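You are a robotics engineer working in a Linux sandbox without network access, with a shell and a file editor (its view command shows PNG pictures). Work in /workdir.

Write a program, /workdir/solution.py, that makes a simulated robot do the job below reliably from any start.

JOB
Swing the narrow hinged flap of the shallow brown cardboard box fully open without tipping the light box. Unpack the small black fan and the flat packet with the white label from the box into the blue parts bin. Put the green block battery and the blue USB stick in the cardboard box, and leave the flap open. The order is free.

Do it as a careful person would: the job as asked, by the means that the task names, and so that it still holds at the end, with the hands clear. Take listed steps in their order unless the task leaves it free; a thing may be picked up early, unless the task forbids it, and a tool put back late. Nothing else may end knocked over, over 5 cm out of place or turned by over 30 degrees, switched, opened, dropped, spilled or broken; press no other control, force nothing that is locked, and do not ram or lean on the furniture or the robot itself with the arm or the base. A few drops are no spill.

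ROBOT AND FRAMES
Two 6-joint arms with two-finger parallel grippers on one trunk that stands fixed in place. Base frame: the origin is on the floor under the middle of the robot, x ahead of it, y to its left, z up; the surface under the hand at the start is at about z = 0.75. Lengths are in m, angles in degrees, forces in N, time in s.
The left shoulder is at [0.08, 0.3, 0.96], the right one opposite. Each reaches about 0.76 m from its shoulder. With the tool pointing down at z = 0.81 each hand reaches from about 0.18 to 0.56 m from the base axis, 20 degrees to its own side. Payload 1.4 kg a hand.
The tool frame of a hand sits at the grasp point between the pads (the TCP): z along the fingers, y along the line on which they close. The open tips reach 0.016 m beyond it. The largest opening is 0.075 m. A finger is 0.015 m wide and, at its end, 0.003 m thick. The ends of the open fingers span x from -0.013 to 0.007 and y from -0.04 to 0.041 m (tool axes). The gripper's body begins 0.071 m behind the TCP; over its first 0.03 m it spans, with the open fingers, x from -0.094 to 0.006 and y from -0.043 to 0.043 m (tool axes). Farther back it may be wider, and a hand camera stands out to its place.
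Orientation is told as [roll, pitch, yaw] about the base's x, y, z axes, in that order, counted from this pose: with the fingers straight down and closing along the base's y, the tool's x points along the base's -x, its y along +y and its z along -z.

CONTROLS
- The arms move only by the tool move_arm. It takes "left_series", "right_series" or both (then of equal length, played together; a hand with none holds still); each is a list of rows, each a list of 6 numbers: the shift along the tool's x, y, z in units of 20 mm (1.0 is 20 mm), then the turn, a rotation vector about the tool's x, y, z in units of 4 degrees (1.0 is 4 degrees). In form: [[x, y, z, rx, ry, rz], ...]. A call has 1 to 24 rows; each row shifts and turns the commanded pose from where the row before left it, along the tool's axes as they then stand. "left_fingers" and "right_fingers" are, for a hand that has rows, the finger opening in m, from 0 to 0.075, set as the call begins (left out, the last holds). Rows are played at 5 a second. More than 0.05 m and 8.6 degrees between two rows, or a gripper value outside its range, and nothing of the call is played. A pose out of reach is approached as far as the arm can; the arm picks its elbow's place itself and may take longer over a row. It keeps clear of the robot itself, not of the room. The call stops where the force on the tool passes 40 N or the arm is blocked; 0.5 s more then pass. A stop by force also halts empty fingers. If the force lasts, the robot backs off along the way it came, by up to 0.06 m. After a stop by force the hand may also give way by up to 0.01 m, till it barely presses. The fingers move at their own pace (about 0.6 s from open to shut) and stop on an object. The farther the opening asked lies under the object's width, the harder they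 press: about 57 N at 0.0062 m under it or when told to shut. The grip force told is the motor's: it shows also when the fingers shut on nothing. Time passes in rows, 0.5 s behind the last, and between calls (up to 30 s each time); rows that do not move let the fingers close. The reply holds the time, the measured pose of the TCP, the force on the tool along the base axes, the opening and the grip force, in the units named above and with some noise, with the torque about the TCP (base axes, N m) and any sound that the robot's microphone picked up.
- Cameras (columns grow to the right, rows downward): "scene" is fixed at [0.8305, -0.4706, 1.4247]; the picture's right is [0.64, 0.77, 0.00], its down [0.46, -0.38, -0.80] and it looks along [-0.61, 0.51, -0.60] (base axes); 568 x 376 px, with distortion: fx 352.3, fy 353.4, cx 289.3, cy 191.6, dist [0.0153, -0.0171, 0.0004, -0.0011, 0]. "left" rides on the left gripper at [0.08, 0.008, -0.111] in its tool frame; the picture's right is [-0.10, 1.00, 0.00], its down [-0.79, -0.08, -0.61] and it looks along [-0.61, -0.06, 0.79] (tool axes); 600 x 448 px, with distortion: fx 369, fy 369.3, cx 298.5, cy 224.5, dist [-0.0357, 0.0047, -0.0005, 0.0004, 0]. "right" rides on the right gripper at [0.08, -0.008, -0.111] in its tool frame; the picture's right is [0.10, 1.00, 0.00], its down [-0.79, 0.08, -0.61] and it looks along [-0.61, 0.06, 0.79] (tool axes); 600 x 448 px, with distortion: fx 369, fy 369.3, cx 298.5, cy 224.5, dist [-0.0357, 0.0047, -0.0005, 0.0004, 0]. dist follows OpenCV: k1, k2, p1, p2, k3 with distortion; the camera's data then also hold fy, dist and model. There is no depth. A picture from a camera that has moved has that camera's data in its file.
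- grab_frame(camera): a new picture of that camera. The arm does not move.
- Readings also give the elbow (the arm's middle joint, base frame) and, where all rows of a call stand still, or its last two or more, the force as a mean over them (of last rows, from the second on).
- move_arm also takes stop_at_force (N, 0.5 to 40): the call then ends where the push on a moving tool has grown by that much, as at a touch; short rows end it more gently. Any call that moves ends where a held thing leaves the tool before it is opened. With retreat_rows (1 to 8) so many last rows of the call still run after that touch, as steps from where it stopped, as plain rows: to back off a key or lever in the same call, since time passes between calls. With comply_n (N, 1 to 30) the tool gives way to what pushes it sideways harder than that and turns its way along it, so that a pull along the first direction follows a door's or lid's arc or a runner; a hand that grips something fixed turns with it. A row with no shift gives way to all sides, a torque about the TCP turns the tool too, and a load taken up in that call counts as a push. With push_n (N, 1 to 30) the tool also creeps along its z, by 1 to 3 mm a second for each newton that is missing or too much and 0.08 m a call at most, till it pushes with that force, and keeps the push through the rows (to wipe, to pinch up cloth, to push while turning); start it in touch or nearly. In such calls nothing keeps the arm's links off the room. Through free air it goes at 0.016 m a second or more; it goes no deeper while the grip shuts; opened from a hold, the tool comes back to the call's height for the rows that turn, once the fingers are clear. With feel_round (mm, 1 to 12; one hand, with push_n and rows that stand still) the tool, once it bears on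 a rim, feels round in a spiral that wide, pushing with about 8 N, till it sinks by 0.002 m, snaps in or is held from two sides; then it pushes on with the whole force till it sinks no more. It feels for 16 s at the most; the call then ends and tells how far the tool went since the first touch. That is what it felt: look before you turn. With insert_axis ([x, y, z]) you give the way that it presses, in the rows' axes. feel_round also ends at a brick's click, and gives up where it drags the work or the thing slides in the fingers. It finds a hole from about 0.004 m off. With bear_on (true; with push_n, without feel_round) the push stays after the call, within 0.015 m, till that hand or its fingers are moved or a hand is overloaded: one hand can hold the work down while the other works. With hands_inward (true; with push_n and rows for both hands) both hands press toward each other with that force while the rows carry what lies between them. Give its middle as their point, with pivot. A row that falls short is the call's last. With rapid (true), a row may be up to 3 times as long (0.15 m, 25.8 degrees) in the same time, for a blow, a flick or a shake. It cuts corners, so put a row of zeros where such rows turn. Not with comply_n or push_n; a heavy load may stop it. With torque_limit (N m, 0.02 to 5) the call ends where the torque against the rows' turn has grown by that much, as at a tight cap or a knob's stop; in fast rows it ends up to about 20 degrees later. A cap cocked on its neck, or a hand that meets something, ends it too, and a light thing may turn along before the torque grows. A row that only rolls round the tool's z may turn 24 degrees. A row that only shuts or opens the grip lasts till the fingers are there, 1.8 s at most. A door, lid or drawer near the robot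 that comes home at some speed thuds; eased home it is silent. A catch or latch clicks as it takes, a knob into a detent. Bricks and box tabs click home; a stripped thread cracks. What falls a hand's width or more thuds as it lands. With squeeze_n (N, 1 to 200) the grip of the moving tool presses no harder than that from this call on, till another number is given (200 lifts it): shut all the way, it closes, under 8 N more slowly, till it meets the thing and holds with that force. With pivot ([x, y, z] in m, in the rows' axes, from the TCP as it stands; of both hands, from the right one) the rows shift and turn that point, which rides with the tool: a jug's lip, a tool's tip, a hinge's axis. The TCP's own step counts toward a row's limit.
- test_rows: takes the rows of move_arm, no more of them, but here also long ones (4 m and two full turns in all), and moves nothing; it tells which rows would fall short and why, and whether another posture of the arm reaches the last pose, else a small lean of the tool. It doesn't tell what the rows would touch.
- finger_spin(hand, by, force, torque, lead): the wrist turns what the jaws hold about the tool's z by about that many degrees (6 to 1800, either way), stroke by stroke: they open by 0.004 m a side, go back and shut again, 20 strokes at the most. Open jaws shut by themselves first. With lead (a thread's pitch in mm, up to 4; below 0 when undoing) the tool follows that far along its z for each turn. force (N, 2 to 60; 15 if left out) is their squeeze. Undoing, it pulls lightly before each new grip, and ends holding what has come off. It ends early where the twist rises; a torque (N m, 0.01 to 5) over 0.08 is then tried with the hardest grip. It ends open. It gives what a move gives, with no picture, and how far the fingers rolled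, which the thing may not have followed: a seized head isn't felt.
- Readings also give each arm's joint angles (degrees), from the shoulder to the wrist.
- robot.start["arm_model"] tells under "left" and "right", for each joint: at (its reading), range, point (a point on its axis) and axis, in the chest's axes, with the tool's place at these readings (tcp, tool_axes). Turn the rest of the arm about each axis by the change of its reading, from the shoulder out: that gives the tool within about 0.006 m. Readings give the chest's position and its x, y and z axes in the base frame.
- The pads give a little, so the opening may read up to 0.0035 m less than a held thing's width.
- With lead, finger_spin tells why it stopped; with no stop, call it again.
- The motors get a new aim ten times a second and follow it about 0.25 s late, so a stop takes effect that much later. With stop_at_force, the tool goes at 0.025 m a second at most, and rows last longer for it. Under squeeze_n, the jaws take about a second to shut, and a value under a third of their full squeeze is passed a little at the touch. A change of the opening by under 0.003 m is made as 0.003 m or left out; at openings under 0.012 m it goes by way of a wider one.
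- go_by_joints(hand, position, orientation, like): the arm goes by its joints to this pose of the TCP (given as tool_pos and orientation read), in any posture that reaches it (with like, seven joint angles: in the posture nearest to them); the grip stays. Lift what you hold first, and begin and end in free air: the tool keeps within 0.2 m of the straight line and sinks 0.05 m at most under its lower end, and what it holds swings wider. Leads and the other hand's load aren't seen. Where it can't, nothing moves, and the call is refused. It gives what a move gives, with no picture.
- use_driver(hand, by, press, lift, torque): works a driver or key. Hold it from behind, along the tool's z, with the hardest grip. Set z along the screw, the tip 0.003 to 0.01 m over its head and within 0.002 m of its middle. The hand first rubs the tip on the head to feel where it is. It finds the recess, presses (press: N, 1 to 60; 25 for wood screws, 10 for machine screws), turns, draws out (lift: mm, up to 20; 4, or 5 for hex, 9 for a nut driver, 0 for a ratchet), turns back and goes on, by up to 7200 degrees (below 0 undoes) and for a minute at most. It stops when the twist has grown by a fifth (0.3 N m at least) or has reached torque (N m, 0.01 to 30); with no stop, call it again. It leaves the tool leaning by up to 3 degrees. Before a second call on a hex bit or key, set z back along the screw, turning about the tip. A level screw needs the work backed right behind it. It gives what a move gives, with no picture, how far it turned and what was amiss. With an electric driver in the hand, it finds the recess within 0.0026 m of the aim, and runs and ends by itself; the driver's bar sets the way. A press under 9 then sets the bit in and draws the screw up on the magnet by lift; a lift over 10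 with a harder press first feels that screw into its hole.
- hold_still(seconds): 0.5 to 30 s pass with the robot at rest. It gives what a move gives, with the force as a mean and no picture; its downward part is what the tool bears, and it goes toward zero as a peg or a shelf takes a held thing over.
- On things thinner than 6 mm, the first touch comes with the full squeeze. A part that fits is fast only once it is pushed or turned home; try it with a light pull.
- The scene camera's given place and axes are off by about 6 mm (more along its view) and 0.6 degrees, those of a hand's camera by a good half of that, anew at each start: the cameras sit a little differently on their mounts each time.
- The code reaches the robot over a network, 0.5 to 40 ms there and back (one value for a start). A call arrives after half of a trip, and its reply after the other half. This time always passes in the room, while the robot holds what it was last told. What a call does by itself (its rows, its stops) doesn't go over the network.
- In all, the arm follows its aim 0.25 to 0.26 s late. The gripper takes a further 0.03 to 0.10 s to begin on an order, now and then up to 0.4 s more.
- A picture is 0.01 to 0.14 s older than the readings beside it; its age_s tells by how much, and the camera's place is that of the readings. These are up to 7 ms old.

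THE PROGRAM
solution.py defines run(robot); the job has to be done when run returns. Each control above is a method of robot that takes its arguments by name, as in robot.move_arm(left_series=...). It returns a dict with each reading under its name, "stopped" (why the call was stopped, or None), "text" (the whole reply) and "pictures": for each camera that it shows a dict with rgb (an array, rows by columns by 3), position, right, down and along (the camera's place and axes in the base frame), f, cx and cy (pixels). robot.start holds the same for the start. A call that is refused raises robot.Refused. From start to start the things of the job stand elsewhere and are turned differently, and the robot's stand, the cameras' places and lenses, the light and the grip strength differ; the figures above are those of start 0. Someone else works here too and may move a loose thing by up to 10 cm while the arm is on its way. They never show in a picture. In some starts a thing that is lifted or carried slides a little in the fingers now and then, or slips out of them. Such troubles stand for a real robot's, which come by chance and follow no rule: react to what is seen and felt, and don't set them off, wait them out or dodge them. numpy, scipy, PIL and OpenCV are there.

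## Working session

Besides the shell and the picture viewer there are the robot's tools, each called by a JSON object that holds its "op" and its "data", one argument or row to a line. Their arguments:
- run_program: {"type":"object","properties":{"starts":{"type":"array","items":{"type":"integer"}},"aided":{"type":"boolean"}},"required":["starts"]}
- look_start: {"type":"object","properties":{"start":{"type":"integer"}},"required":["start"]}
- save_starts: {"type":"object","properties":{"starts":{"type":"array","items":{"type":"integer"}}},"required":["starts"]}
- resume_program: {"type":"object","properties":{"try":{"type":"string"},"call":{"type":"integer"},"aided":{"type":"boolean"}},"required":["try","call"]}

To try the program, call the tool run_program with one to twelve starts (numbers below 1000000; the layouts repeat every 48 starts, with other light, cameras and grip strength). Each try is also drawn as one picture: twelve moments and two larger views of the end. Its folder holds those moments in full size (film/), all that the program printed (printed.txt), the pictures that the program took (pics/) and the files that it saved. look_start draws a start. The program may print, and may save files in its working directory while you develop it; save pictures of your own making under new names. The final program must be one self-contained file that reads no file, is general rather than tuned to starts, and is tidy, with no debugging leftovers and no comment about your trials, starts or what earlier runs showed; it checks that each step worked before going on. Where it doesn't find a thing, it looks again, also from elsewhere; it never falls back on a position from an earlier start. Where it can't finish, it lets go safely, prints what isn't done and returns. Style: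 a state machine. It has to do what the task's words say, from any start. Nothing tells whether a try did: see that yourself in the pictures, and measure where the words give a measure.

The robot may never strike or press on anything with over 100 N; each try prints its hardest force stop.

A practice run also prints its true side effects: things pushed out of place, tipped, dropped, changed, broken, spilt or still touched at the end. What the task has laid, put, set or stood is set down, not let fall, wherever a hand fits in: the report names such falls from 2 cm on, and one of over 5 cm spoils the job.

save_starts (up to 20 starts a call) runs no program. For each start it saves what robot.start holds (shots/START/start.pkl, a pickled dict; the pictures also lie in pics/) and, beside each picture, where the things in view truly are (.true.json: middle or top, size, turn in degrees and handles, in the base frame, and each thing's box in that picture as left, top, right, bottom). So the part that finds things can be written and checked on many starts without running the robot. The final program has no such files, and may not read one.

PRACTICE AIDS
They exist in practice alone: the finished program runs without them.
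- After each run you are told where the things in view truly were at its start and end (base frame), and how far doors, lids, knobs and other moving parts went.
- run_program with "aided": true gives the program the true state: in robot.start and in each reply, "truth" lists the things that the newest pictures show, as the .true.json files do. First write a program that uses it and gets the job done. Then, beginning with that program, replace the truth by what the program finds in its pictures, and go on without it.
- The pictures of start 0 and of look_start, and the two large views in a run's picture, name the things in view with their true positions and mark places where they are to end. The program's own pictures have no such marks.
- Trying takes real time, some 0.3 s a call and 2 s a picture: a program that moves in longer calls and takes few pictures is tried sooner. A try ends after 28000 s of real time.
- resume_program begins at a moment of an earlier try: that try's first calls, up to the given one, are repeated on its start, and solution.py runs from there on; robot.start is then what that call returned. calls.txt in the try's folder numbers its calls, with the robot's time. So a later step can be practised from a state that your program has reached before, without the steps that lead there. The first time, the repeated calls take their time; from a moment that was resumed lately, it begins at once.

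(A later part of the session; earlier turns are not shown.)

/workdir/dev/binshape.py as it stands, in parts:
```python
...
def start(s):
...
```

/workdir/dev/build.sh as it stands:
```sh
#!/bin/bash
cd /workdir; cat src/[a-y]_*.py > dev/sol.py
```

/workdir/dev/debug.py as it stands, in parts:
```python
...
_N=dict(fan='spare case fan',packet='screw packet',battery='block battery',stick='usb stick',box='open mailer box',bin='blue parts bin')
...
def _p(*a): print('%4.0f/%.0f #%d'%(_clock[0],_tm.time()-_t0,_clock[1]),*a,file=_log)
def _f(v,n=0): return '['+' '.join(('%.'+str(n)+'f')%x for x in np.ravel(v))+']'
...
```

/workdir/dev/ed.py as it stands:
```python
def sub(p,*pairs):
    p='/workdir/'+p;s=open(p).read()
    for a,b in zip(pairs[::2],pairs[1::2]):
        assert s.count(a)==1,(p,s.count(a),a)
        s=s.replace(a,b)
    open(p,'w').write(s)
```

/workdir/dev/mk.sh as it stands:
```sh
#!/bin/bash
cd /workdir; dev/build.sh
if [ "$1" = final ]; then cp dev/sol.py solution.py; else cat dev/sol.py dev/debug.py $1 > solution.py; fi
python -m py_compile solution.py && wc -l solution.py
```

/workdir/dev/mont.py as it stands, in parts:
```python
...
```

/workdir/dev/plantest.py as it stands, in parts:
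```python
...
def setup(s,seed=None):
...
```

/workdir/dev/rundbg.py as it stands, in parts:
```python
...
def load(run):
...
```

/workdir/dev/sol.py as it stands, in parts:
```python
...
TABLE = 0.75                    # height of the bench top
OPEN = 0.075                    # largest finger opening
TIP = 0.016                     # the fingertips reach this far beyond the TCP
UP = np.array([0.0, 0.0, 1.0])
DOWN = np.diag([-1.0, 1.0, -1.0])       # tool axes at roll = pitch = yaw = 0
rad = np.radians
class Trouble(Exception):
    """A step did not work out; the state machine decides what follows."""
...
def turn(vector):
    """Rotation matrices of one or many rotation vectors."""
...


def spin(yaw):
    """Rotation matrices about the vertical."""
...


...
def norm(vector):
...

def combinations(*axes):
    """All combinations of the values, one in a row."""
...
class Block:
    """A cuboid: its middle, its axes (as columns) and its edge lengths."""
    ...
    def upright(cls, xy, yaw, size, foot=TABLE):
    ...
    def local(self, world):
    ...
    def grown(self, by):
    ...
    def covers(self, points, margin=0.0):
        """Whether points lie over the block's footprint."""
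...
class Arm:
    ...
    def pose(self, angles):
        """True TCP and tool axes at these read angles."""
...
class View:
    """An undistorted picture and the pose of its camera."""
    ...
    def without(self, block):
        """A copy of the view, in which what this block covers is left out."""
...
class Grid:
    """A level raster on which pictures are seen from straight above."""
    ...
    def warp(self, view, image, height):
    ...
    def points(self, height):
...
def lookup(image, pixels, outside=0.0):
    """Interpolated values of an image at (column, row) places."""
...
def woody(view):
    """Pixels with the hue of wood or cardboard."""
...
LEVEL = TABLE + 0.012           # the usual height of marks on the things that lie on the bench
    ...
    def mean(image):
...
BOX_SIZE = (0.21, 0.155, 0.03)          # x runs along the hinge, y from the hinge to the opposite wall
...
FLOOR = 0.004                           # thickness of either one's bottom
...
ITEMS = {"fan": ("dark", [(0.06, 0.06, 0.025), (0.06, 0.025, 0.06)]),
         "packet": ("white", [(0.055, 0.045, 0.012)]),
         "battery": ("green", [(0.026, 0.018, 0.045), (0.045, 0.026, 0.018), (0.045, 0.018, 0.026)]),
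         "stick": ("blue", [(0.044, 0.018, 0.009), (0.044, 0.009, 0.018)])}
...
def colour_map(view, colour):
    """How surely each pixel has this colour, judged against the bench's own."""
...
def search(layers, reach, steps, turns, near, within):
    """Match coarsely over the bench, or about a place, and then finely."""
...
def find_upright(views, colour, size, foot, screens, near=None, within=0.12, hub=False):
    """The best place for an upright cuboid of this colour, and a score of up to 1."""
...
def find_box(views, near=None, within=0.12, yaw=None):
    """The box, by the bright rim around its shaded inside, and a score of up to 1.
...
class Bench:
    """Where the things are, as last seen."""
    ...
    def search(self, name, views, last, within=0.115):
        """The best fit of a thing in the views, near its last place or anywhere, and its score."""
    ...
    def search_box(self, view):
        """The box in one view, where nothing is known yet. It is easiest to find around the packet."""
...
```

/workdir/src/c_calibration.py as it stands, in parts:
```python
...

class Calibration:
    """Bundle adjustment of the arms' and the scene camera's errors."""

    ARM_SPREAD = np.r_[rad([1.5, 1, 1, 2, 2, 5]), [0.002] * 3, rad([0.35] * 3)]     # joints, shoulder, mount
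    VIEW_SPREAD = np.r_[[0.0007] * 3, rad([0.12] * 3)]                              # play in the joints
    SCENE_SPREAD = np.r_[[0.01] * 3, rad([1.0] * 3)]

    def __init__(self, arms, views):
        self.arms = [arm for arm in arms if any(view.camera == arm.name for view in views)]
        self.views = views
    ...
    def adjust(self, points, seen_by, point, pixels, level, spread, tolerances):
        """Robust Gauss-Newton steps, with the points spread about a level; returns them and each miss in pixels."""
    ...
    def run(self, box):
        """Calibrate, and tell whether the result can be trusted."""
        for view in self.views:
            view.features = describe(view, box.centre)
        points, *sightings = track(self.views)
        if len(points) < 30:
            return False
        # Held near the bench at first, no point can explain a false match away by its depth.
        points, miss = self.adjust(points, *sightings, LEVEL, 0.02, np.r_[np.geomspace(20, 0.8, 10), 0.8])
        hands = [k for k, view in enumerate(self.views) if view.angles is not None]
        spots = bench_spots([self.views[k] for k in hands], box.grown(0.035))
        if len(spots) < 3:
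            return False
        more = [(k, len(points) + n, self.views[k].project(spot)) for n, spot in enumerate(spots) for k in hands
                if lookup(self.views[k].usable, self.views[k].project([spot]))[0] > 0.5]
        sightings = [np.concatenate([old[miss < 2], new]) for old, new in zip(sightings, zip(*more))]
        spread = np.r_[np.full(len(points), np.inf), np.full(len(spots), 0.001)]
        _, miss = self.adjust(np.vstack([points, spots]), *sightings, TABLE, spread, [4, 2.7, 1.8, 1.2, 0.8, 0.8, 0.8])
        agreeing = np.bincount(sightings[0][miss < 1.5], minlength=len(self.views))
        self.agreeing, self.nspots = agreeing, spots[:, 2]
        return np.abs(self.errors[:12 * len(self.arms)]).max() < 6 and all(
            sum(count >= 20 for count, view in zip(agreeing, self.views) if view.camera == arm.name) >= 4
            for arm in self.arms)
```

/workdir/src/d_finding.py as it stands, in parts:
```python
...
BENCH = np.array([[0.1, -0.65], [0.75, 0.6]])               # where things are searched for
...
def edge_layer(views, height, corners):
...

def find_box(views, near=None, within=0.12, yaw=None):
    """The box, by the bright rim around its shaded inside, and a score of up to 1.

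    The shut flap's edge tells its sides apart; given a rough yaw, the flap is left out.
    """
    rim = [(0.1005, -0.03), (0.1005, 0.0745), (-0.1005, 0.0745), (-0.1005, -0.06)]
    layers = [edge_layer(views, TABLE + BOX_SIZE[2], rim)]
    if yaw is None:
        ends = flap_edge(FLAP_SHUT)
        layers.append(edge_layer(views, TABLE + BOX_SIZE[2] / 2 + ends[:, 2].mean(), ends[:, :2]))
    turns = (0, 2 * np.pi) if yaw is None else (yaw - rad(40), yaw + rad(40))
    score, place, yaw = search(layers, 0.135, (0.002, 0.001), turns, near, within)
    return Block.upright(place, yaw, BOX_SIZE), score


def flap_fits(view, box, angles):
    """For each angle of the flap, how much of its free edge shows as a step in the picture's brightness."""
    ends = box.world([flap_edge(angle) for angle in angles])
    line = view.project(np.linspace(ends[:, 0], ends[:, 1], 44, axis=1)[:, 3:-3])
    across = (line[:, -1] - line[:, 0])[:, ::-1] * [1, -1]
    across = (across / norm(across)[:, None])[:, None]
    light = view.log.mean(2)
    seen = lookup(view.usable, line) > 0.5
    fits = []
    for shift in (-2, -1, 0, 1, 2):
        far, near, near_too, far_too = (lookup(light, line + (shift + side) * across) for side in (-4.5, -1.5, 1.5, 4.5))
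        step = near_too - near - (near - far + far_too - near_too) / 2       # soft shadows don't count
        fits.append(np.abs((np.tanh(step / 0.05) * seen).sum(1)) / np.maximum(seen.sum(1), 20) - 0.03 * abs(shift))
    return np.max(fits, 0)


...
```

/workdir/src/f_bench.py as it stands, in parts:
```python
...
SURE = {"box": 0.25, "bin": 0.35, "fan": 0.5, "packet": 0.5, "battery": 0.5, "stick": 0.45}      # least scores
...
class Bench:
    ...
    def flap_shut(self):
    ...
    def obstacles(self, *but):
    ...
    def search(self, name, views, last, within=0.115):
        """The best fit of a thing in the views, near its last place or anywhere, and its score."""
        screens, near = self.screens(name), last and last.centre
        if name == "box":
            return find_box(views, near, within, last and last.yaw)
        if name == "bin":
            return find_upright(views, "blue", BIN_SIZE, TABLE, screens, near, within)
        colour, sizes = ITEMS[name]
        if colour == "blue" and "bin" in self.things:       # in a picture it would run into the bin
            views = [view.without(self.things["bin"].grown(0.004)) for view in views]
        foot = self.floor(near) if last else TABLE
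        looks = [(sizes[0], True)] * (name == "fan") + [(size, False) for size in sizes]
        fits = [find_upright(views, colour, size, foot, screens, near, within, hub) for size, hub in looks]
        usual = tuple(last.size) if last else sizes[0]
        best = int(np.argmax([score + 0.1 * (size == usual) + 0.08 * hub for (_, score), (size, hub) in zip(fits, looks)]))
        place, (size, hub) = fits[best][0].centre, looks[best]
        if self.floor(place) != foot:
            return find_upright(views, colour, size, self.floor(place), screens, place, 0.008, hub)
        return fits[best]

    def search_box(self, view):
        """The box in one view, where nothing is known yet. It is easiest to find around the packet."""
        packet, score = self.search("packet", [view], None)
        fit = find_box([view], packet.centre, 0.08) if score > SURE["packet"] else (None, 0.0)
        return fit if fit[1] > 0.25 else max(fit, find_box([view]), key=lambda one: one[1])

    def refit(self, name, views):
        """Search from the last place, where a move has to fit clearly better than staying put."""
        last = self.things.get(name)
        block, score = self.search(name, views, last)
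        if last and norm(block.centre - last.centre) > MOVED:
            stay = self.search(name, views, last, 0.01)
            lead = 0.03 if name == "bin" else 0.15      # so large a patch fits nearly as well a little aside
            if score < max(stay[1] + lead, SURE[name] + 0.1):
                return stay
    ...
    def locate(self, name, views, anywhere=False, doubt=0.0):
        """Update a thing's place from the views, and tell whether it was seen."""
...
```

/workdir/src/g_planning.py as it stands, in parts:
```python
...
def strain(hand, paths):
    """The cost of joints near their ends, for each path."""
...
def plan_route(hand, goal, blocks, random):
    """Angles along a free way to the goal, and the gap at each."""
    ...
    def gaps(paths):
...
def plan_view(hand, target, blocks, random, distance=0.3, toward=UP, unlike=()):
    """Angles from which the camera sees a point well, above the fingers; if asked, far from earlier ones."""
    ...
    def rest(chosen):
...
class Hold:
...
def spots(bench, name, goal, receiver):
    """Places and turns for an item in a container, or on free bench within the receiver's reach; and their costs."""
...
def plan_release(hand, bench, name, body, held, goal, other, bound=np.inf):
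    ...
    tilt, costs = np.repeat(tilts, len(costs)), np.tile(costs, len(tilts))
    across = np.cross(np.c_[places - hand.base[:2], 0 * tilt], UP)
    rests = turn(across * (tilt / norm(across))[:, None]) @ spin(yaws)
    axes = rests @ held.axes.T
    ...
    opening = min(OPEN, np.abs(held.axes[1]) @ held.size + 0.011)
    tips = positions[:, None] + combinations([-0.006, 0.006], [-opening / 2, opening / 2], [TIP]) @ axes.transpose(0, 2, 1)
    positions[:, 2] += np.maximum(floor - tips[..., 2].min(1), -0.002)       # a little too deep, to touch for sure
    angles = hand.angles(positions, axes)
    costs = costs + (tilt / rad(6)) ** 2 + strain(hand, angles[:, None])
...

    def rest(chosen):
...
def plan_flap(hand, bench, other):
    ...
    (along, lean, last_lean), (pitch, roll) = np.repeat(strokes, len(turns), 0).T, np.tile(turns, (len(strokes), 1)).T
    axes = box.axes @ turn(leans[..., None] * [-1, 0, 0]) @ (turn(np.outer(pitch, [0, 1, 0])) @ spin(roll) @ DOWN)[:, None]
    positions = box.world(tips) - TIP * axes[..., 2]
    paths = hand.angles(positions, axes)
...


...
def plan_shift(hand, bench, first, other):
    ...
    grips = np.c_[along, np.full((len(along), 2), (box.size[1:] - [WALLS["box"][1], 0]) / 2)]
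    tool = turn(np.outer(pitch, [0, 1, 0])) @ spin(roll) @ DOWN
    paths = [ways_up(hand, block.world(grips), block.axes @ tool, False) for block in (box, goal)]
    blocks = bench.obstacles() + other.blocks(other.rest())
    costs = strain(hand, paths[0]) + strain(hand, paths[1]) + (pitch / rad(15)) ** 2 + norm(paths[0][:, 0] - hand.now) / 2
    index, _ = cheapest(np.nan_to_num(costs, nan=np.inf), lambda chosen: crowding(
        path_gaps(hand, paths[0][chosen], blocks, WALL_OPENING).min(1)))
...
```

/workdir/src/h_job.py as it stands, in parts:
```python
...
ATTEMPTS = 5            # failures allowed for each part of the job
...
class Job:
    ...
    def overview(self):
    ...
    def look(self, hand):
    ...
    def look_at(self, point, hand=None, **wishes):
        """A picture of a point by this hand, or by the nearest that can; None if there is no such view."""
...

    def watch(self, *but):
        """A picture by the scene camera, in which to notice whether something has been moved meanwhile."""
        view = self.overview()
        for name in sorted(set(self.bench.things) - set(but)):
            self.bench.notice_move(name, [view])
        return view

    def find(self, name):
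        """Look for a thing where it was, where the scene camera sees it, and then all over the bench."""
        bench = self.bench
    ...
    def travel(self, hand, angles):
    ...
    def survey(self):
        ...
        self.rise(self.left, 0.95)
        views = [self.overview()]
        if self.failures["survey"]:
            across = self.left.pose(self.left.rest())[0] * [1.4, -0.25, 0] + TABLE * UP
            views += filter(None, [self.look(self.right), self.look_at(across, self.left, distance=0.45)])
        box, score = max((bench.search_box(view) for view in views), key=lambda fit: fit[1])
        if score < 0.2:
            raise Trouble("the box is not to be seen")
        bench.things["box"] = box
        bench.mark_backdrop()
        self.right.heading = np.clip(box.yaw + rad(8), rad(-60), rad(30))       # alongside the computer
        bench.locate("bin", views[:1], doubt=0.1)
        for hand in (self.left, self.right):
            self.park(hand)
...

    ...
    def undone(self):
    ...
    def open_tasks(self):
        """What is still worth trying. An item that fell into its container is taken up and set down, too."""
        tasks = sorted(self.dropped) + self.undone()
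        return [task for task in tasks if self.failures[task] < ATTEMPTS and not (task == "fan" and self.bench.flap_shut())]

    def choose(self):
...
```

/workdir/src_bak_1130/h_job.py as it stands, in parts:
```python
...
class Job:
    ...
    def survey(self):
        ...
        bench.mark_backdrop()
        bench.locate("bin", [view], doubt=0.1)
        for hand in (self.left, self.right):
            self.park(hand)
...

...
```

```bash
cd /workdir && export OMP_NUM_THREADS=1 && sed -n 1,22p dev/findtest.py; cat > dev/firstbox.py <<'E'
import sys,glob,os,pickle;sys.path.insert(0,'/workdir/dev')
from findtest import *
import rundbg
def samples():
    if os.path.exists('/tmp/first.pkl'): return pickle.load(open('/tmp/first.pkl','rb'))
    out=[]
    for s in sorted(map(int,os.listdir('/workdir/shots'))):
        st,T=start(s);v=View(st['pictures']['scene'],'scene');out.append(('s%d'%s,v,T))
    for r in sorted(os.listdir('/workdir/runs')):
        try: d=rundbg.load(r)
        except Exception: continue
        if int(r[:3])<18 or 'truth' not in d.start or d.views[0].camera!='scene': continue
        T={}
        for t in d.start['truth']:
            if 'centre' in t: T[t['name']]=t
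        if int(r.split('start')[1])>=48: out.append((r,d.views[0],T))
    for n,v,T in out:
        wood=woody(v)&v.usable;v.bench=np.median(v.log[wood],0).astype(np.float32)
    pickle.dump(out,open('/tmp/first.pkl','wb'));return out
if __name__=='__main__':
    k=int(sys.argv[1])
    for n,v,T in samples()[k::2]:
        if 'open mailer box' not in T: print(n,'no truth');continue
        t=T['open mailer box'];box=Block.upright(t['centre'],rad(t['yaw']+90),BOX_SIZE)
        B=Bench();p,ps=B.search('packet',[v],None);off=(p.centre-T['screw packet']['centre'])*[1,1,0]
        b,sc=B.search_box(v);e=box.local(b.centre-off)*1000;dy=(np.degrees(b.yaw-box.yaw)+180)%360-180
        print(n,'yaw%4.0f'%np.degrees(box.yaw),'pk %.2f'%ps,(off[:2]*1000).round(),'box %.2f'%sc,e[:2].round(),'%.0f'%dy,'| packet',(box.local(T['screw packet']['centre'])[:2]*1000).round(),'fan',(box.local(T['spare case fan']['centre'])[:2]*1000).round(),flush=True)
E
python -c "
import sys;sys.path.insert(0,'dev')
import firstbox;print(len(firstbox.samples()))"; (python dev/firstbox.py 0 > /tmp/f0.txt 2>&1 &); python dev/firstbox.py 1 > /tmp/f1.txt 2>&1; sleep 5; cat /tmp/f0.txt /tmp/f1.txt | sort -k7,7 | cut -c1-110
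```

```text
import sys,pickle,json
sys.path.insert(0,'/workdir/dev')
from binshape import *
def prep(v):
    if not hasattr(v,'log'): v.log=np.log(cv2.GaussianBlur(v.rgb.astype(np.float32),(0,0),0.7)+6);v.maps={}
    v.bench=np.median(v.log[woody(v)&v.usable],0); return v
def err(b,t,sym,off=0):
    d=(b.centre[:2]-t['centre'][:2])*1000;a=(np.degrees(b.yaw)-t['yaw']-off+sym/2)%sym-sym/2
    return '%4.0f %4.0f %4.0f'%(d[0],d[1],a)
NAMES=dict(fan='spare case fan',packet='screw packet',battery='block battery',stick='usb stick')
if __name__=='__main__':
  for s in [int(a) for a in sys.argv[1:]] or [k for k in range(48) if k not in(19,34)]:
    st,T=start(s);v=prep(View(st['pictures']['scene'],'scene'));t0=time.time()
    b,sc=find_box([v]);o='%2d box %.2f %s'%(s,sc,err(b,T['open mailer box'],360,90));t1=time.time()
    n,sc=find_upright([v],'blue',BIN_SIZE,TABLE,[]);o+=' | bin %.2f %s'%(sc,err(n,T['blue parts bin'],180,90))
    for k in('battery','stick','packet'):
        c,S=ITEMS[k];i,sc=find_upright([v],c,S[0],TABLE,[]);o+=' | %s %.2f %s'%(k[:3],sc,err(i,T[NAMES[k]],180) if NAMES[k] in T else '-')
    print(o,'%.1f %.1f'%(t1-t0,time.time()-t1),flush=True)
57
023_start61 no truth
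023_start62 no truth
024_start51 no truth
024_start58 no truth
024_start95 no truth
s37 yaw   2 pk 0.74 [-14.   1.] box 0.58 [-1. -1.] 0 | packet [ 1. 20.] fan [-10. -42.]
s16 yaw   2 pk 0.69 [-8.  1.] box 0.55 [-1. -1.] 0 | packet [ 1. 20.] fan [-10. -42.]
s26 yaw   2 pk 0.78 [-0.  1.] box 0.50 [-1. -3.] 0 | packet [ 1. 20.] fan [-10. -42.]
s22 yaw   2 pk 0.80 [-19.  12.] box 0.48 [ 1. -3.] 0 | packet [ 1. 20.] fan [-10. -42.]
s8 yaw   2 pk 0.87 [-11.  19.] box 0.57 [-0. -1.] -0 | packet [ 1. 20.] fan [-10. -42.]
s3 yaw -43 pk 0.68 [  2. -17.] box 0.31 [-2. -1.] -1 | packet [ 1. 20.] fan [-10. -42.]
s32 yaw   2 pk 0.81 [-8.  2.] box 0.59 [-0. -3.] 0 | packet [ 1. 20.] fan [-10. -42.]
023_start59 yaw   2 pk 0.81 [-1.  3.] box 0.57 [-0. -3.] 1 | packet [ 1. 20.] fan [-10. -42.]
s11 yaw   2 pk 0.82 [  5. -10.] box 0.57 [ 1. -2.] 1 | packet [ 1. 20.] fan [-10. -42.]
s40 yaw   2 pk 0.76 [-9.  7.] box 0.60 [ 1. -1.] 1 | packet [ 1. 20.] fan [-10. -42.]
s43 yaw   2 pk 0.77 [-8.  7.] box 0.50 [-0. -3.] 1 | packet [ 1. 20.] fan [-10. -42.]
s2 yaw   2 pk 0.87 [  8. -25.] box 0.56 [ 1. -1.] 1 | packet [ 1. 20.] fan [-10. -42.]
s36 yaw   2 pk 0.87 [17.  8.] box 0.63 [-0. -2.] 0 | packet [ 1. 20.] fan [-10. -42.]
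s28 yaw   2 pk 0.80 [18.  9.] box 0.61 [-0. -3.] 0 | packet [ 1. 20.] fan [-10. -42.]
s18 yaw   2 pk 0.78 [-3. -0.] box 0.60 [-1. -4.] 0 | packet [ 1. 20.] fan [-10. -42.]
s41 yaw   2 pk 0.77 [-3. -0.] box 0.55 [-0. -3.] 0 | packet [ 1. 20.] fan [-10. -42.]
024_start78 yaw   2 pk 0.80 [-4. -1.] box 0.61 [-0. -3.] -0 | packet [ 1. 20.] fan [-10. -42.]
s12 yaw   2 pk 0.80 [-7. -1.] box 0.63 [-0. -1.] -1 | packet [ 1. 20.] fan [-10. -42.]
s24 yaw   2 pk 0.81 [-1. -1.] box 0.53 [-0. -2.] 0 | packet [ 1. 20.] fan [-10. -42.]
s13 yaw -43 pk 0.66 [-21. -16.] box 0.32 [-2. -1.] -1 | packet [ 1. 20.] fan [-10. -42.]
s1 yaw   2 pk 0.78 [-1. -2.] box 0.60 [-0. -2.] 0 | packet [ 1. 20.] fan [-10. -42.]
s27 yaw   2 pk 0.80 [-4. -3.] box 0.55 [ 1. -0.] -0 | packet [ 1. 20.] fan [-10. -42.]
s10 yaw -43 pk 0.66 [ -4. -12.] box 0.32 [-2.  1.] -1 | packet [ 1. 20.] fan [-10. -42.]
s47 yaw -43 pk 0.75 [-1. -4.] box 0.44 [-1.  0.] -0 | packet [ 1. 20.] fan [-10. -42.]
s9 yaw   2 pk 0.80 [-8. -4.] box 0.56 [-0. -1.] -1 | packet [ 1. 20.] fan [-10. -42.]
s17 yaw   2 pk 0.77 [-1. -5.] box 0.51 [-0. -4.] 1 | packet [ 1. 20.] fan [-10. -42.]
s42 yaw   2 pk 0.76 [-2. -5.] box 0.58 [-0. -3.] 0 | packet [ 1. 20.] fan [-10. -42.]
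s6 yaw -43 pk 0.75 [ -7. -11.] box 0.61 [-1.  1.] -1 | packet [ 0. 21.] fan [-11. -41.]
024_start69 yaw -43 pk 0.69 [-0. -7.] box 0.45 [-4.  0.] -2 | packet [ 0. 21.] fan [-11. -41.]
s20 yaw   2 pk 0.77 [ 1. 11.] box 0.59 [-1. -4.] 0 | packet [ 1. 20.] fan [-10. -42.]
s25 yaw   2 pk 0.69 [12. 18.] box 0.46 [-1. -1.] 0 | packet [ 1. 20.] fan [-10. -42.]
s39 yaw   2 pk 0.75 [-3. 18.] box 0.46 [-0. -4.] 0 | packet [ 1. 20.] fan [-10. -42.]
s21 yaw -43 pk 0.73 [ 2. -7.] box 0.58 [ 0. -0.] -0 | packet [ 0. 21.] fan [-11. -41.]
s23 yaw -43 pk 0.69 [ 2. -9.] box 0.50 [-1.  0.] -1 | packet [ 0. 21.] fan [-11. -41.]
s29 yaw -43 pk 0.81 [8. 2.] box 0.58 [1. 1.] -0 | packet [ 0. 21.] fan [-11. -41.]
s33 yaw   2 pk 0.75 [2. 2.] box 0.51 [-1. -1.] 0 | packet [ 1. 20.] fan [-10. -42.]
s5 yaw   2 pk 0.85 [2. 2.] box 0.63 [-0. -2.] 0 | packet [ 1. 20.] fan [-10. -42.]
024_start50 yaw   2 pk 0.75 [ 3. 21.] box 0.45 [-1. -1.] -0 | packet [ 1. 20.] fan [-10. -42.]
s14 yaw -43 pk 0.73 [ 3. -3.] box 0.37 [-1. -1.] 0 | packet [ 1. 20.] fan [-10. -42.]
s31 yaw   2 pk 0.82 [ 3. -5.] box 0.53 [ 1. -2.] 1 | packet [ 1. 20.] fan [-10. -42.]
s4 yaw   2 pk 0.82 [ 3. -6.] box 0.60 [-0. -3.] 1 | packet [ 1. 20.] fan [-10. -42.]
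s30 yaw   2 pk 0.87 [2. 3.] box 0.65 [-0. -1.] -1 | packet [ 1. 20.] fan [-10. -42.]
s7 yaw   2 pk 0.85 [0. 3.] box 0.59 [ 1. -2.] 1 | packet [ 1. 20.] fan [-10. -42.]
s0 yaw   2 pk 0.80 [ 5. -6.] box 0.57 [ 1. -3.] 0 | packet [ 1. 20.] fan [-10. -42.]
s45 yaw   2 pk 0.74 [ 5. -5.] box 0.50 [-2. -4.] -0 | packet [ 1. 20.] fan [-10. -42.]
s38 yaw   2 pk 0.78 [8. 5.] box 0.63 [-1. -4.] 0 | packet [ 1. 20.] fan [-10. -42.]
s46 yaw   2 pk 0.80 [ 6. -3.] box 0.59 [-0. -3.] 1 | packet [ 1. 20.] fan [-10. -42.]
s15 yaw   2 pk 0.78 [4. 6.] box 0.59 [-0. -1.] -1 | packet [ 1. 20.] fan [-10. -42.]
024_start54 yaw -43 pk 0.78 [ 7. -3.] box 0.60 [-0. -0.] 0 | packet [ 0. 21.] fan [-11. -41.]
s35 yaw   2 pk 0.78 [5. 7.] box 0.63 [ 1. -0.] -0 | packet [ 1. 20.] fan [-10. -42.]
s44 yaw   2 pk 0.77 [ 8. -0.] box 0.48 [ 1. -1.] 0 | packet [ 1. 20.] fan [-10. -42.]
024_start73 yaw   2 pk 0.73 [0. 8.] box 0.48 [-1.  1.] -0 | packet [ 1. 20.] fan [-10. -42.]
```

```bash
cd /workdir && export OMP_NUM_THREADS=1 && cat > /tmp/t.py <<'E'
import sys;sys.path.insert(0,'/workdir/dev')
from firstbox import *
for n,v,T in samples():
    if n not in('023_start61','023_start62','024_start51','024_start58','024_start95','s3','s10','s13','s14','s47','s0','s39','s25','s6'): continue
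    B=Bench();p,ps=B.search('packet',[v],None)
    g=Grid(p.centre-0.08,p.centre+0.08,0.002);P=g.points(0.77);w=g.warp(v,colour_map(v,'dark'),0.77)*(norm(P-p.centre)<0.07)
    c=((P-p.centre)*w[...,None]).sum((0,1))/w.sum();y=np.arctan2(c[1],c[0])+np.pi/2
    a=find_box([v],p.centre,0.04);b=find_box([v],p.centre,0.04,y);f=find_box([v],p.centre,0.04,y+np.pi)
    print(n,'dark %.0f yaw %.0f'%(w.sum(),np.degrees(y)),'packet yaw %.0f'%np.degrees(p.yaw),*[('%.2f'%x[1],(x[0].local(p.centre)[:2]*1000).round(),round(np.degrees(x[0].yaw))) for x in(a,b,f)])
E
python /tmp/t.py
```

```text
s0 dark 303 yaw -8 packet yaw 0 ('0.57', array([-0., 23.]), 2) ('0.66', array([ 1., 23.]), 2) ('0.33', array([0., 8.]), -179)
s3 dark 737 yaw -57 packet yaw 131 ('0.31', array([ 3., 21.]), -44) ('0.34', array([ 3., 19.]), -43) ('0.30', array([-3.,  3.]), 143)
s6 dark 682 yaw -50 packet yaw 133 ('0.61', array([ 0., 20.]), -44) ('0.64', array([ 1., 19.]), -44) ('0.52', array([-1.,  6.]), 138)
s10 dark 790 yaw -56 packet yaw 133 ('0.32', array([ 3., 20.]), -44) ('0.36', array([ 4., 19.]), -44) ('0.31', array([-3.,  3.]), 143)
s13 dark 751 yaw -54 packet yaw 132 ('0.32', array([ 3., 21.]), -44) ('0.38', array([ 3., 20.]), -44) ('0.33', array([-3.,  2.]), 142)
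s14 dark 624 yaw -60 packet yaw 133 ('0.37', array([ 2., 21.]), -43) ('0.32', array([ 3., -2.]), -43) ('0.30', array([-2.,  9.]), 143)
s25 dark 712 yaw -7 packet yaw 177 ('0.46', array([ 2., 21.]), 2) ('0.44', array([ 2., 22.]), 2) ('0.45', array([-3.,  7.]), -173)
s39 dark 231 yaw -9 packet yaw 0 ('0.46', array([ 1., 24.]), 2) ('0.60', array([ 1., 23.]), 2) ('0.31', array([-1., 12.]), -178)
s47 dark 623 yaw -59 packet yaw 133 ('0.44', array([ 3., 20.]), -43) ('0.41', array([ 3., 20.]), -43) ('0.29', array([-3.,  9.]), 142)
023_start61 dark 852 yaw -56 packet yaw 132 ('0.23', array([  4., -28.]), -44) ('0.36', array([  4., -28.]), -44) ('0.34', array([-2., -2.]), 142)
023_start62 dark 683 yaw -59 packet yaw 133 ('0.32', array([ 4., 20.]), -43) ('0.41', array([ 5., -7.]), -43) ('0.38', array([-3.,  6.]), 143)
024_start51 dark 747 yaw -50 packet yaw 133 ('0.50', array([-1., 21.]), -43) ('0.50', array([-1., 21.]), -43) ('0.37', array([-0.,  5.]), 141)
024_start58 dark 794 yaw -57 packet yaw 132 ('0.37', array([ 3., 20.]), -43) ('0.39', array([ 3., 20.]), -43) ('0.25', array([-4.,  3.]), 143)
024_start95 dark 754 yaw -57 packet yaw 132 ('0.39', array([ 2., 21.]), -43) ('0.47', array([ 2., 20.]), -43) ('0.34', array([-3.,  3.]), 143)
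```

```bash
cd /workdir && export OMP_NUM_THREADS=1 && cp -r src src_bak_1700 && python - <<'E'
import sys;sys.path.insert(0,'dev')
from ed import sub
sub('src/d_finding.py','''def find_box(views, near=None, within=0.12, yaw=None):
    """The box, by the bright rim around its shaded inside, and a score of up to 1.

    The shut flap's edge tells its sides apart; given a rough yaw, the flap is left out.
    """
    rim = [(0.1005, -0.03), (0.1005, 0.0745), (-0.1005, 0.0745), (-0.1005, -0.06)]
    layers = [edge_layer(views, TABLE + BOX_SIZE[2], rim)]
    if yaw is None:
''','''def find_box(views, near=None, within=0.12, yaw=None, shut=True):
    """The box, by the bright rim around its shaded inside and by the shut flap's edge, and a score of up to 1."""
    rim = [(0.1005, -0.03), (0.1005, 0.0745), (-0.1005, 0.0745), (-0.1005, -0.06)]
    layers = [edge_layer(views, TABLE + BOX_SIZE[2], rim)]
    if shut:
''')
sub('src/f_bench.py','''            return find_box(views, near, within, last and last.yaw)
''','''            return find_box(views, near, within, last and last.yaw, shut=not last)
''','''        """The box in one view, where nothing is known yet. It is easiest to find around the packet."""
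        packet, score = self.search("packet", [view], None)
        fit = find_box([view], packet.centre, 0.08) if score > SURE["packet"] else (None, 0.0)
        return fit if fit[1] > 0.25 else max(fit, find_box([view]), key=lambda one: one[1])
''','''        """The box in one view, where nothing is known yet.

        From afar its rim is faint, so a fit counts for more that holds the packet, with the dark fan toward the flap.
        """
        packet, score = self.search("packet", [view], None)
        grid, fits = Grid(packet.centre - 0.05, packet.centre + 0.05, 0.002), []
        dark = grid.warp(view, colour_map(view, "dark"), LEVEL) > 0.5
        if score > SURE["packet"] and dark.any():
            back = (grid.points(0.0)[dark].mean(0) - packet.centre)[:2]
            box, score = find_box([view], packet.centre[:2] + 0.02 * back / norm(back), 0.02, np.arctan2(back[0], -back[1]))
            fits.append((box, score + 0.1))
        return max(fits + [find_box([view])], key=lambda fit: fit[1])
''')
E
dev/build.sh; sed -i "s/if 'open mailer box' not in T: print(n,'no truth');continue/if 'open mailer box' not in T: B=Bench();p,ps=B.search('packet',[v],None);b,sc=B.search_box(v);print(n,'no truth %.2f'%sc,(b.local(p.centre)*1000).round(),round(np.degrees(b.yaw)));continue/; s/,'| packet'.*flush=True)/,flush=True)/" dev/firstbox.py; head -5 dev/binshape.py
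(python dev/firstbox.py 0 > /tmp/f0.txt 2>&1 &); python dev/firstbox.py 1 > /tmp/f1.txt 2>&1; sleep 8; cat /tmp/f0.txt /tmp/f1.txt | sed 's/pk.*box/box/' | paste - - | cut -c1-110
```

```text
import sys,pickle,json
sys.path.insert(0,'/workdir/dev')
from shape import *
def start(s):
    st=pickle.load(open(f'/workdir/shots/{s}/start.pkl','rb'));T={}
s0 yaw   2 box 0.70 [ 1. -3.] 0	s2 yaw   2 box 0.68 [ 0. -2.] 1
s4 yaw   2 box 0.71 [-1. -3.] 0	s6 yaw -43 box 0.74 [-1.  1.] -1
s8 yaw   2 box 0.69 [-0. -1.] -1	s10 yaw -43 box 0.45 [-3.  1.] -1
s12 yaw   2 box 0.76 [ 1. -1.] -1	s14 yaw -43 box 0.50 [-1. -0.] 0
s16 yaw   2 box 0.67 [-1. -1.] 0	s18 yaw   2 box 0.73 [-0. -4.] -0
s21 yaw -43 box 0.71 [ 0. -0.] -0	s23 yaw -43 box 0.63 [-2. -0.] -1
s25 yaw   2 box 0.59 [-1. -1.] 0	s27 yaw   2 box 0.68 [ 1. -1.] -1
s29 yaw -43 box 0.71 [1. 1.] 0	s31 yaw   2 box 0.65 [ 1. -2.] 1
s33 yaw   2 box 0.63 [-2. -1.] -0	s36 yaw   2 box 0.76 [ 0. -2.] -0
s38 yaw   2 box 0.75 [-1. -4.] -0	s40 yaw   2 box 0.72 [ 1. -1.] 1
s42 yaw   2 box 0.71 [-0. -4.] 0	s44 yaw   2 box 0.60 [ 1. -1.] 0
s46 yaw   2 box 0.71 [-0. -3.] 1	023_start59 yaw   2 box 0.69 [ 0. -3.] 1
023_start62 no truth 0.45 [ 4. 20. -9.] -43	024_start51 no truth 0.62 [-0. 21. -9.] -43
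024_start58 no truth 0.51 [ 3. 21. -9.] -44	024_start73 yaw   2 box 0.61 [-1.  1.] -1
024_start95 no truth 0.52 [ 3. 21. -9.] -43	s1 yaw   2 box 0.72 [-0. -2.] -0
s3 yaw -43 box 0.44 [-1. -1.] 0	s5 yaw   2 box 0.75 [-0. -2.] -0
s7 yaw   2 box 0.72 [ 1. -3.] 0	s9 yaw   2 box 0.68 [-1. -2.] -1
s11 yaw   2 box 0.70 [ 0. -3.] 0	s13 yaw -43 box 0.45 [-3. -1.] -2
s15 yaw   2 box 0.72 [-0. -1.] -1	s17 yaw   2 box 0.63 [-0. -4.] 1
s20 yaw   2 box 0.71 [-1. -3.] 0	s22 yaw   2 box 0.59 [ 0. -3.] 0
s24 yaw   2 box 0.64 [ 0. -2.] -0	s26 yaw   2 box 0.62 [-2. -3.] -0
s28 yaw   2 box 0.72 [ 0. -3.] -0	s30 yaw   2 box 0.77 [-0. -0.] -1
s32 yaw   2 box 0.70 [ 0. -3.] 1	s35 yaw   2 box 0.76 [ 1. -1.] -0
s37 yaw   2 box 0.71 [-1. -1.] -0	s39 yaw   2 box 0.58 [ 1. -4.] 1
s41 yaw   2 box 0.67 [-0. -4.] -0	s43 yaw   2 box 0.62 [ 0. -3.] 1
s45 yaw   2 box 0.62 [-2. -4.] -1	s47 yaw -43 box 0.56 [-1. -0.] 0
023_start61 no truth 0.34 [ 4. 20. -9.] -46	024_start50 yaw   2 box 0.58 [-1. -1.] -1
024_start54 yaw -43 box 0.72 [ 0. -0.] 0	024_start69 yaw -43 box 0.59 [-4.  0.] -2
024_start78 yaw   2 box 0.72 [-0. -3.] -0	
```

```bash
cd /workdir && export OMP_NUM_THREADS=1 && python - <<'E'
import sys;sys.path.insert(0,'dev')
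from ed import sub
sub('src/c_calibration.py','''        spread = np.r_[np.full(len(points), np.inf), np.full(len(spots), 0.001)]
        _, miss = self.adjust(np.vstack([points, spots]), *sightings, TABLE, spread, [4, 2.7, 1.8, 1.2, 0.8, 0.8, 0.8])
''','''        label, on_label = on_packet([self.views[k] for k in hands], box, points)
        level = np.r_[np.full(len(points), label), np.full(len(spots), TABLE)]
        spread = np.r_[np.where(on_label, 0.003, np.inf), np.full(len(spots), 0.001)]
        _, miss = self.adjust(np.vstack([points, spots]), *sightings, level, spread, [4, 2.7, 1.8, 1.2, 0.8, 0.8, 0.8])
''','''class Calibration:
''','''def on_packet(views, box, points):
    """The height of the packet's label, which tells the level under the box; and which points lie on it."""
    size = ITEMS["packet"][1][0]
    packet, score = find_upright(views, "white", size, TABLE + FLOOR, [], box.centre, 0.06)
    return packet.foot + size[2], packet.covers(points, -0.003) & (score > 0.6)


class Calibration:
''')
E
dev/build.sh; (python dev/calz.py $(ls runs | grep '^024') > /tmp/z1.txt 2>&1 &) ; python dev/calz.py $(ls runs | grep '^022') > /tmp/z2.txt 2>&1; sleep 20; cat /tmp/z1.txt /tmp/z2.txt
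```

```text
024_start50 | old box 0.61 label  -1.0 ncc 0.99 n4 | new box 0.66 label  -0.5 ncc 0.99 n4 sp 28 sd 2.2
024_start51 | old box 0.53 label   0.5 ncc 0.98 n4 | new box 0.50 label  -1.0 ncc 0.98 n4 sp 23 sd 2.6
024_start54 | old box 0.12 label -14.0 ncc 0.52 n5 | new box 0.59 label  -0.0 ncc 0.99 n5 sp 29 sd 2.2
024_start58 | old box 0.52 label   1.5 ncc 0.98 n6 | new box 0.54 label   0.5 ncc 0.98 n6 sp 29 sd 3.3
024_start69 | old box 0.64 label   2.0 ncc 0.99 n4 | new box 0.63 label  -0.0 ncc 0.99 n4 sp 27 sd 2.8
024_start73 | old box 0.66 label  -1.0 ncc 0.99 n4 | new box 0.66 label  -0.0 ncc 0.99 n4 sp 27 sd 4.4
024_start78 | old box 0.58 label  -1.5 ncc 0.99 n4 | new box 0.63 label  -0.5 ncc 0.99 n4 sp 28 sd 2.5
024_start95 | old box 0.55 label   1.0 ncc 0.99 n4 | new box 0.59 label  -0.0 ncc 0.99 n4 sp 28 sd 3.2
022_start33 | old box 0.65 label  -0.5 ncc 0.99 n5 | new box 0.66 label  -0.5 ncc 0.99 n5 sp 31 sd 3.0
022_start35 | old box 0.66 label  -1.0 ncc 0.98 n6 | new box 0.69 label  -0.0 ncc 0.98 n6 sp 28 sd 4.3
022_start36 | old box 0.57 label  -2.5 ncc 0.98 n5 | new box 0.66 label  -0.5 ncc 0.98 n5 sp 31 sd 3.5
022_start37 | old box 0.57 label  -2.0 ncc 0.99 n6 | new box 0.67 label  -0.0 ncc 0.99 n6 sp 25 sd 2.2
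022_start38 | old box 0.69 label  -0.5 ncc 0.98 n5 | new box 0.69 label  -0.5 ncc 0.98 n5 sp 36 sd 4.7
022_start39 | old box 0.65 label  -1.0 ncc 0.98 n6 | new box 0.67 label  -0.0 ncc 0.98 n6 sp 25 sd 5.6
022_start40 | old box 0.65 label  -2.0 ncc 0.99 n4 | new box 0.68 label  -0.5 ncc 0.99 n4 sp 30 sd 4.3
022_start46 | old box 0.65 label  -0.5 ncc 0.98 n5 | new box 0.67 label  -0.0 ncc 0.98 n5 sp 38 sd 5.7
```

```bash
cd /workdir && export OMP_NUM_THREADS=1 && cat > /tmp/t.py <<'E'
import sys;sys.path.insert(0,'/workdir/dev')
from firstbox import *
for n,v,T in samples()[:46:5]:
    t=T['open mailer box'];box=Block.upright(t['centre'],rad(t['yaw']+90),BOX_SIZE)
    w=v.without(box.grown(0.03));B=Bench();p,ps=B.search('packet',[w],None);b,sc=B.search_box(w)
    print(n,'hidden: packet %.2f box %.2f'%(ps,sc))
E
python /tmp/t.py; awk 'length>120{print FILENAME":"FNR": "length}' src/*.py
```

```text
s0 hidden: packet 0.38 box 0.26
s5 hidden: packet 0.44 box 0.23
s10 hidden: packet 0.27 box 0.27
s15 hidden: packet 0.28 box 0.29
s21 hidden: packet 0.38 box 0.22
s26 hidden: packet 0.50 box 0.30
s31 hidden: packet 0.61 box 0.30
s37 hidden: packet 0.62 box 0.23
s42 hidden: packet 0.52 box 0.27
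s47 hidden: packet 0.36 box 0.27
src/d_finding.py:211: 121
src/f_bench.py:84: 123
src/f_bench.py:100: 124
src/g_planning.py:196: 123
src/g_planning.py:280: 123
src/g_planning.py:322: 122
src/h_job.py:231: 124
```

```bash
cd /workdir && export OMP_NUM_THREADS=1 && python - <<'E'
import sys;sys.path.insert(0,'dev')
from ed import sub
sub('src/h_job.py','''        views = [self.overview()]
        if self.failures["survey"]:
            across = self.left.pose(self.left.rest())[0] * [1.4, -0.25, 0] + TABLE * UP
            views += filter(None, [self.look(self.right), self.look_at(across, self.left, distance=0.45)])
        box, score = max((bench.search_box(view) for view in views), key=lambda fit: fit[1])
        if score < 0.2:
            raise Trouble("the box is not to be seen")
''','''        view = self.overview()
        box, score = bench.search_box(view)
        if score < 0.35 or self.failures["survey"]:
            box, score = max([(box, score), *map(bench.search_box, self.glances())], key=lambda fit: fit[1])
        if score < 0.3:
            raise Trouble("the box is not to be seen")
''','''        bench.locate("bin", views[:1], doubt=0.1)
''','''        bench.locate("bin", [view], doubt=0.1)
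''','''    def watch(self, *but):
''','''    def glances(self):
        """Pictures by the right hand from where it is, and by the left from high over the middle of the bench."""
        middle = np.r_[BENCH.mean(0) + self.random.uniform([-0.1, -0.2], [0.0, -0.1]), TABLE]
        blocks = self.bench.obstacles() + self.right.blocks(self.right.now)
        angles = plan_view(self.left, middle, blocks, self.random, distance=0.5)
        if angles is not None:
            self.travel(self.left, angles)
        return self.look(self.right), self.look(self.left)

    def watch(self, *but):
''','''        tasks = sorted(self.dropped) + self.undone()
        return [task for task in tasks if self.failures[task] < ATTEMPTS and not (task == "fan" and self.bench.flap_shut())]
''','''        tasks = [task for task in sorted(self.dropped) + self.undone() if self.failures[task] < ATTEMPTS]
        return [task for task in tasks if task != "fan" or not self.bench.flap_shut()]
''')
sub('src/c_calibration.py','''        self.agreeing, self.nspots = agreeing, spots[:, 2]
''','')
sub('src/d_finding.py','''        far, near, near_too, far_too = (lookup(light, line + (shift + side) * across) for side in (-4.5, -1.5, 1.5, 4.5))
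        step = near_too - near - (near - far + far_too - near_too) / 2       # soft shadows don't count
''','''        rises = np.diff([lookup(light, line + (shift + side) * across) for side in (-4.5, -1.5, 1.5, 4.5)], axis=0)
        step = rises[1] - (rises[0] + rises[2]) / 2         # soft shadows don't count
''')
sub('src/f_bench.py','''        best = int(np.argmax([score + 0.1 * (size == usual) + 0.08 * hub for (_, score), (size, hub) in zip(fits, looks)]))
''','''        best = np.argmax([fit[1] + 0.1 * (size == usual) + 0.08 * hub for fit, (size, hub) in zip(fits, looks)])
''','''            back = (grid.points(0.0)[dark].mean(0) - packet.centre)[:2]
            box, score = find_box([view], packet.centre[:2] + 0.02 * back / norm(back), 0.02, np.arctan2(back[0], -back[1]))
''','''            x, y, _ = grid.points(0.0)[dark].mean(0) - packet.centre
            yaw = np.arctan2(x, -y)
            box, score = find_box([view], packet.centre + spin(yaw) @ [0, -0.02, 0], 0.02, yaw)
''')
sub('src/g_planning.py','''    tips = positions[:, None] + combinations([-0.006, 0.006], [-opening / 2, opening / 2], [TIP]) @ axes.transpose(0, 2, 1)
    positions[:, 2] += np.maximum(floor - tips[..., 2].min(1), -0.002)       # a little too deep, to touch for sure
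''','''    tips = positions[:, 2:] + axes[:, 2] @ combinations([-0.006, 0.006], [-opening / 2, opening / 2], [TIP]).T
    positions[:, 2] += np.maximum(floor - tips.min(1), -0.002)      # a little too deep, to touch for sure
''','''    axes = box.axes @ turn(leans[..., None] * [-1, 0, 0]) @ (turn(np.outer(pitch, [0, 1, 0])) @ spin(roll) @ DOWN)[:, None]
''','''    tool = turn(np.outer(pitch, [0, 1, 0])) @ spin(roll) @ DOWN
    axes = box.axes @ turn(leans[..., None] * [-1, 0, 0]) @ tool[:, None]
''','''    costs = strain(hand, paths[0]) + strain(hand, paths[1]) + (pitch / rad(15)) ** 2 + norm(paths[0][:, 0] - hand.now) / 2
''','''    costs = sum(strain(hand, path) for path in paths) + (pitch / rad(15)) ** 2 + norm(paths[0][:, 0] - hand.now) / 2
''')
E
awk 'length>120{print FILENAME":"FNR": "length}' src/*.py; dev/build.sh; cat > /tmp/t.py <<'E'
import sys;sys.path.insert(0,'/workdir/dev')
from plantest import *
for s in (0,2,3,6,11,25,39,47,14,21):
    st,H,B=setup(s,s);o=[]
    for k in range(4):
        r=np.random.default_rng(k);L,R=H['left'],H['right']
        middle = np.r_[BENCH.mean(0) + r.uniform([-0.1, -0.2], [0.0, -0.1]), TABLE]
        a=plan_view(L,middle,R.blocks(R.now),r,distance=0.5)
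        if a is None: o.append('none');continue
        try:
            path,g=plan_route(L,a,R.blocks(R.now),r);o.append('%s gap %.0f'%((L.pose(a)[0]*100).round(),1000*L.gaps(path,B.obstacles(),OPEN).min()))
        except Trouble as e: o.append(str(e))
    print(s,(B.things['box'].centre[:2]*100).round(),(R.pose(R.now)[0]*100).round(),*o)
E
python /tmp/t.py
```

```text
0 [ 42. -18.] [ 32. -30.  88.] [ 32.  -6. 112.] gap 18 [ 34.  -6. 107.] gap 15 [ 30.  -8. 112.] gap 18 [ 31.  -5. 112.] gap 18
2 [ 62. -18.] [ 40. -30.  88.] [ 35.  -9. 107.] gap 11 [ 33.  -6. 107.] gap 13 [ 30.  -8. 112.] gap 15 [ 30.  -5. 111.] gap 15
3 [ 24. -42.] [ 20. -71.  89.] [ 31.  -6. 112.] gap 60 [ 33.  -6. 107.] gap 60 [ 24. -14. 107.] gap 60 [ 25. -13. 105.] gap 60
6 [ 28. -45.] [ 16. -54.  88.] [ 35.  -9. 107.] gap 60 [ 33.  -6. 107.] gap 60 [ 24. -14. 107.] gap 60 [ 25. -13. 105.] gap 60
11 [62. -8.] [ 39. -21.  88.] [ 42.   1. 101.] gap -5 [ 33.  -4. 110.] gap -5 [ 31.   3. 101.] gap -5 [ 32.   0. 100.] gap -5
25 [ 62. -18.] [ 38. -30.  88.] [ 35.  -9. 107.] gap 20 [ 33.  -6. 107.] gap 24 [ 30.  -8. 112.] gap 25 [ 30.  -5. 111.] gap 25
39 [ 52. -18.] [ 40. -30.  88.] [ 32.  -6. 112.] gap -0 [ 33.  -6. 107.] gap -2 [ 30.  -8. 112.] gap 0 [ 30.  -5. 112.] gap 0
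47 [ 24. -42.] [ 22. -73.  89.] [ 32.  -6. 112.] gap 60 [ 33.  -6. 107.] gap 60 [ 24. -14. 107.] gap 60 [ 25. -13. 105.] gap 60
14 [ 24. -42.] [ 23. -72.  88.] [ 35.  -9. 107.] gap 60 [ 33.  -6. 107.] gap 60 [ 24. -14. 107.] gap 60 [ 25. -13. 105.] gap 60
21 [ 28. -45.] [ 16. -53.  89.] [ 31.  -5. 112.] gap 60 [ 33.  -6. 107.] gap 60 [ 24. -14. 107.] gap 60 [ 25. -13. 105.] gap 60
```

```bash
cd /workdir && cat > dev/x_glance.py <<'E'


_sb=Bench.search_box
def _sb2(s,v):
    b,sc=_sb(s,v);t=_truth.get(_N['box'])
    _p('  first box',v.camera,'%.2f'%sc,_f(b.centre*1000),'yaw %.0f'%np.degrees(b.yaw),_f((b.centre-t['centre'])*1000) if t else '')
    return b,(sc if v.camera!='scene' else 0.1)
Bench.search_box=_sb2
E
dev/mk.sh dev/x_glance.py
```

```text
2008 solution.py
```

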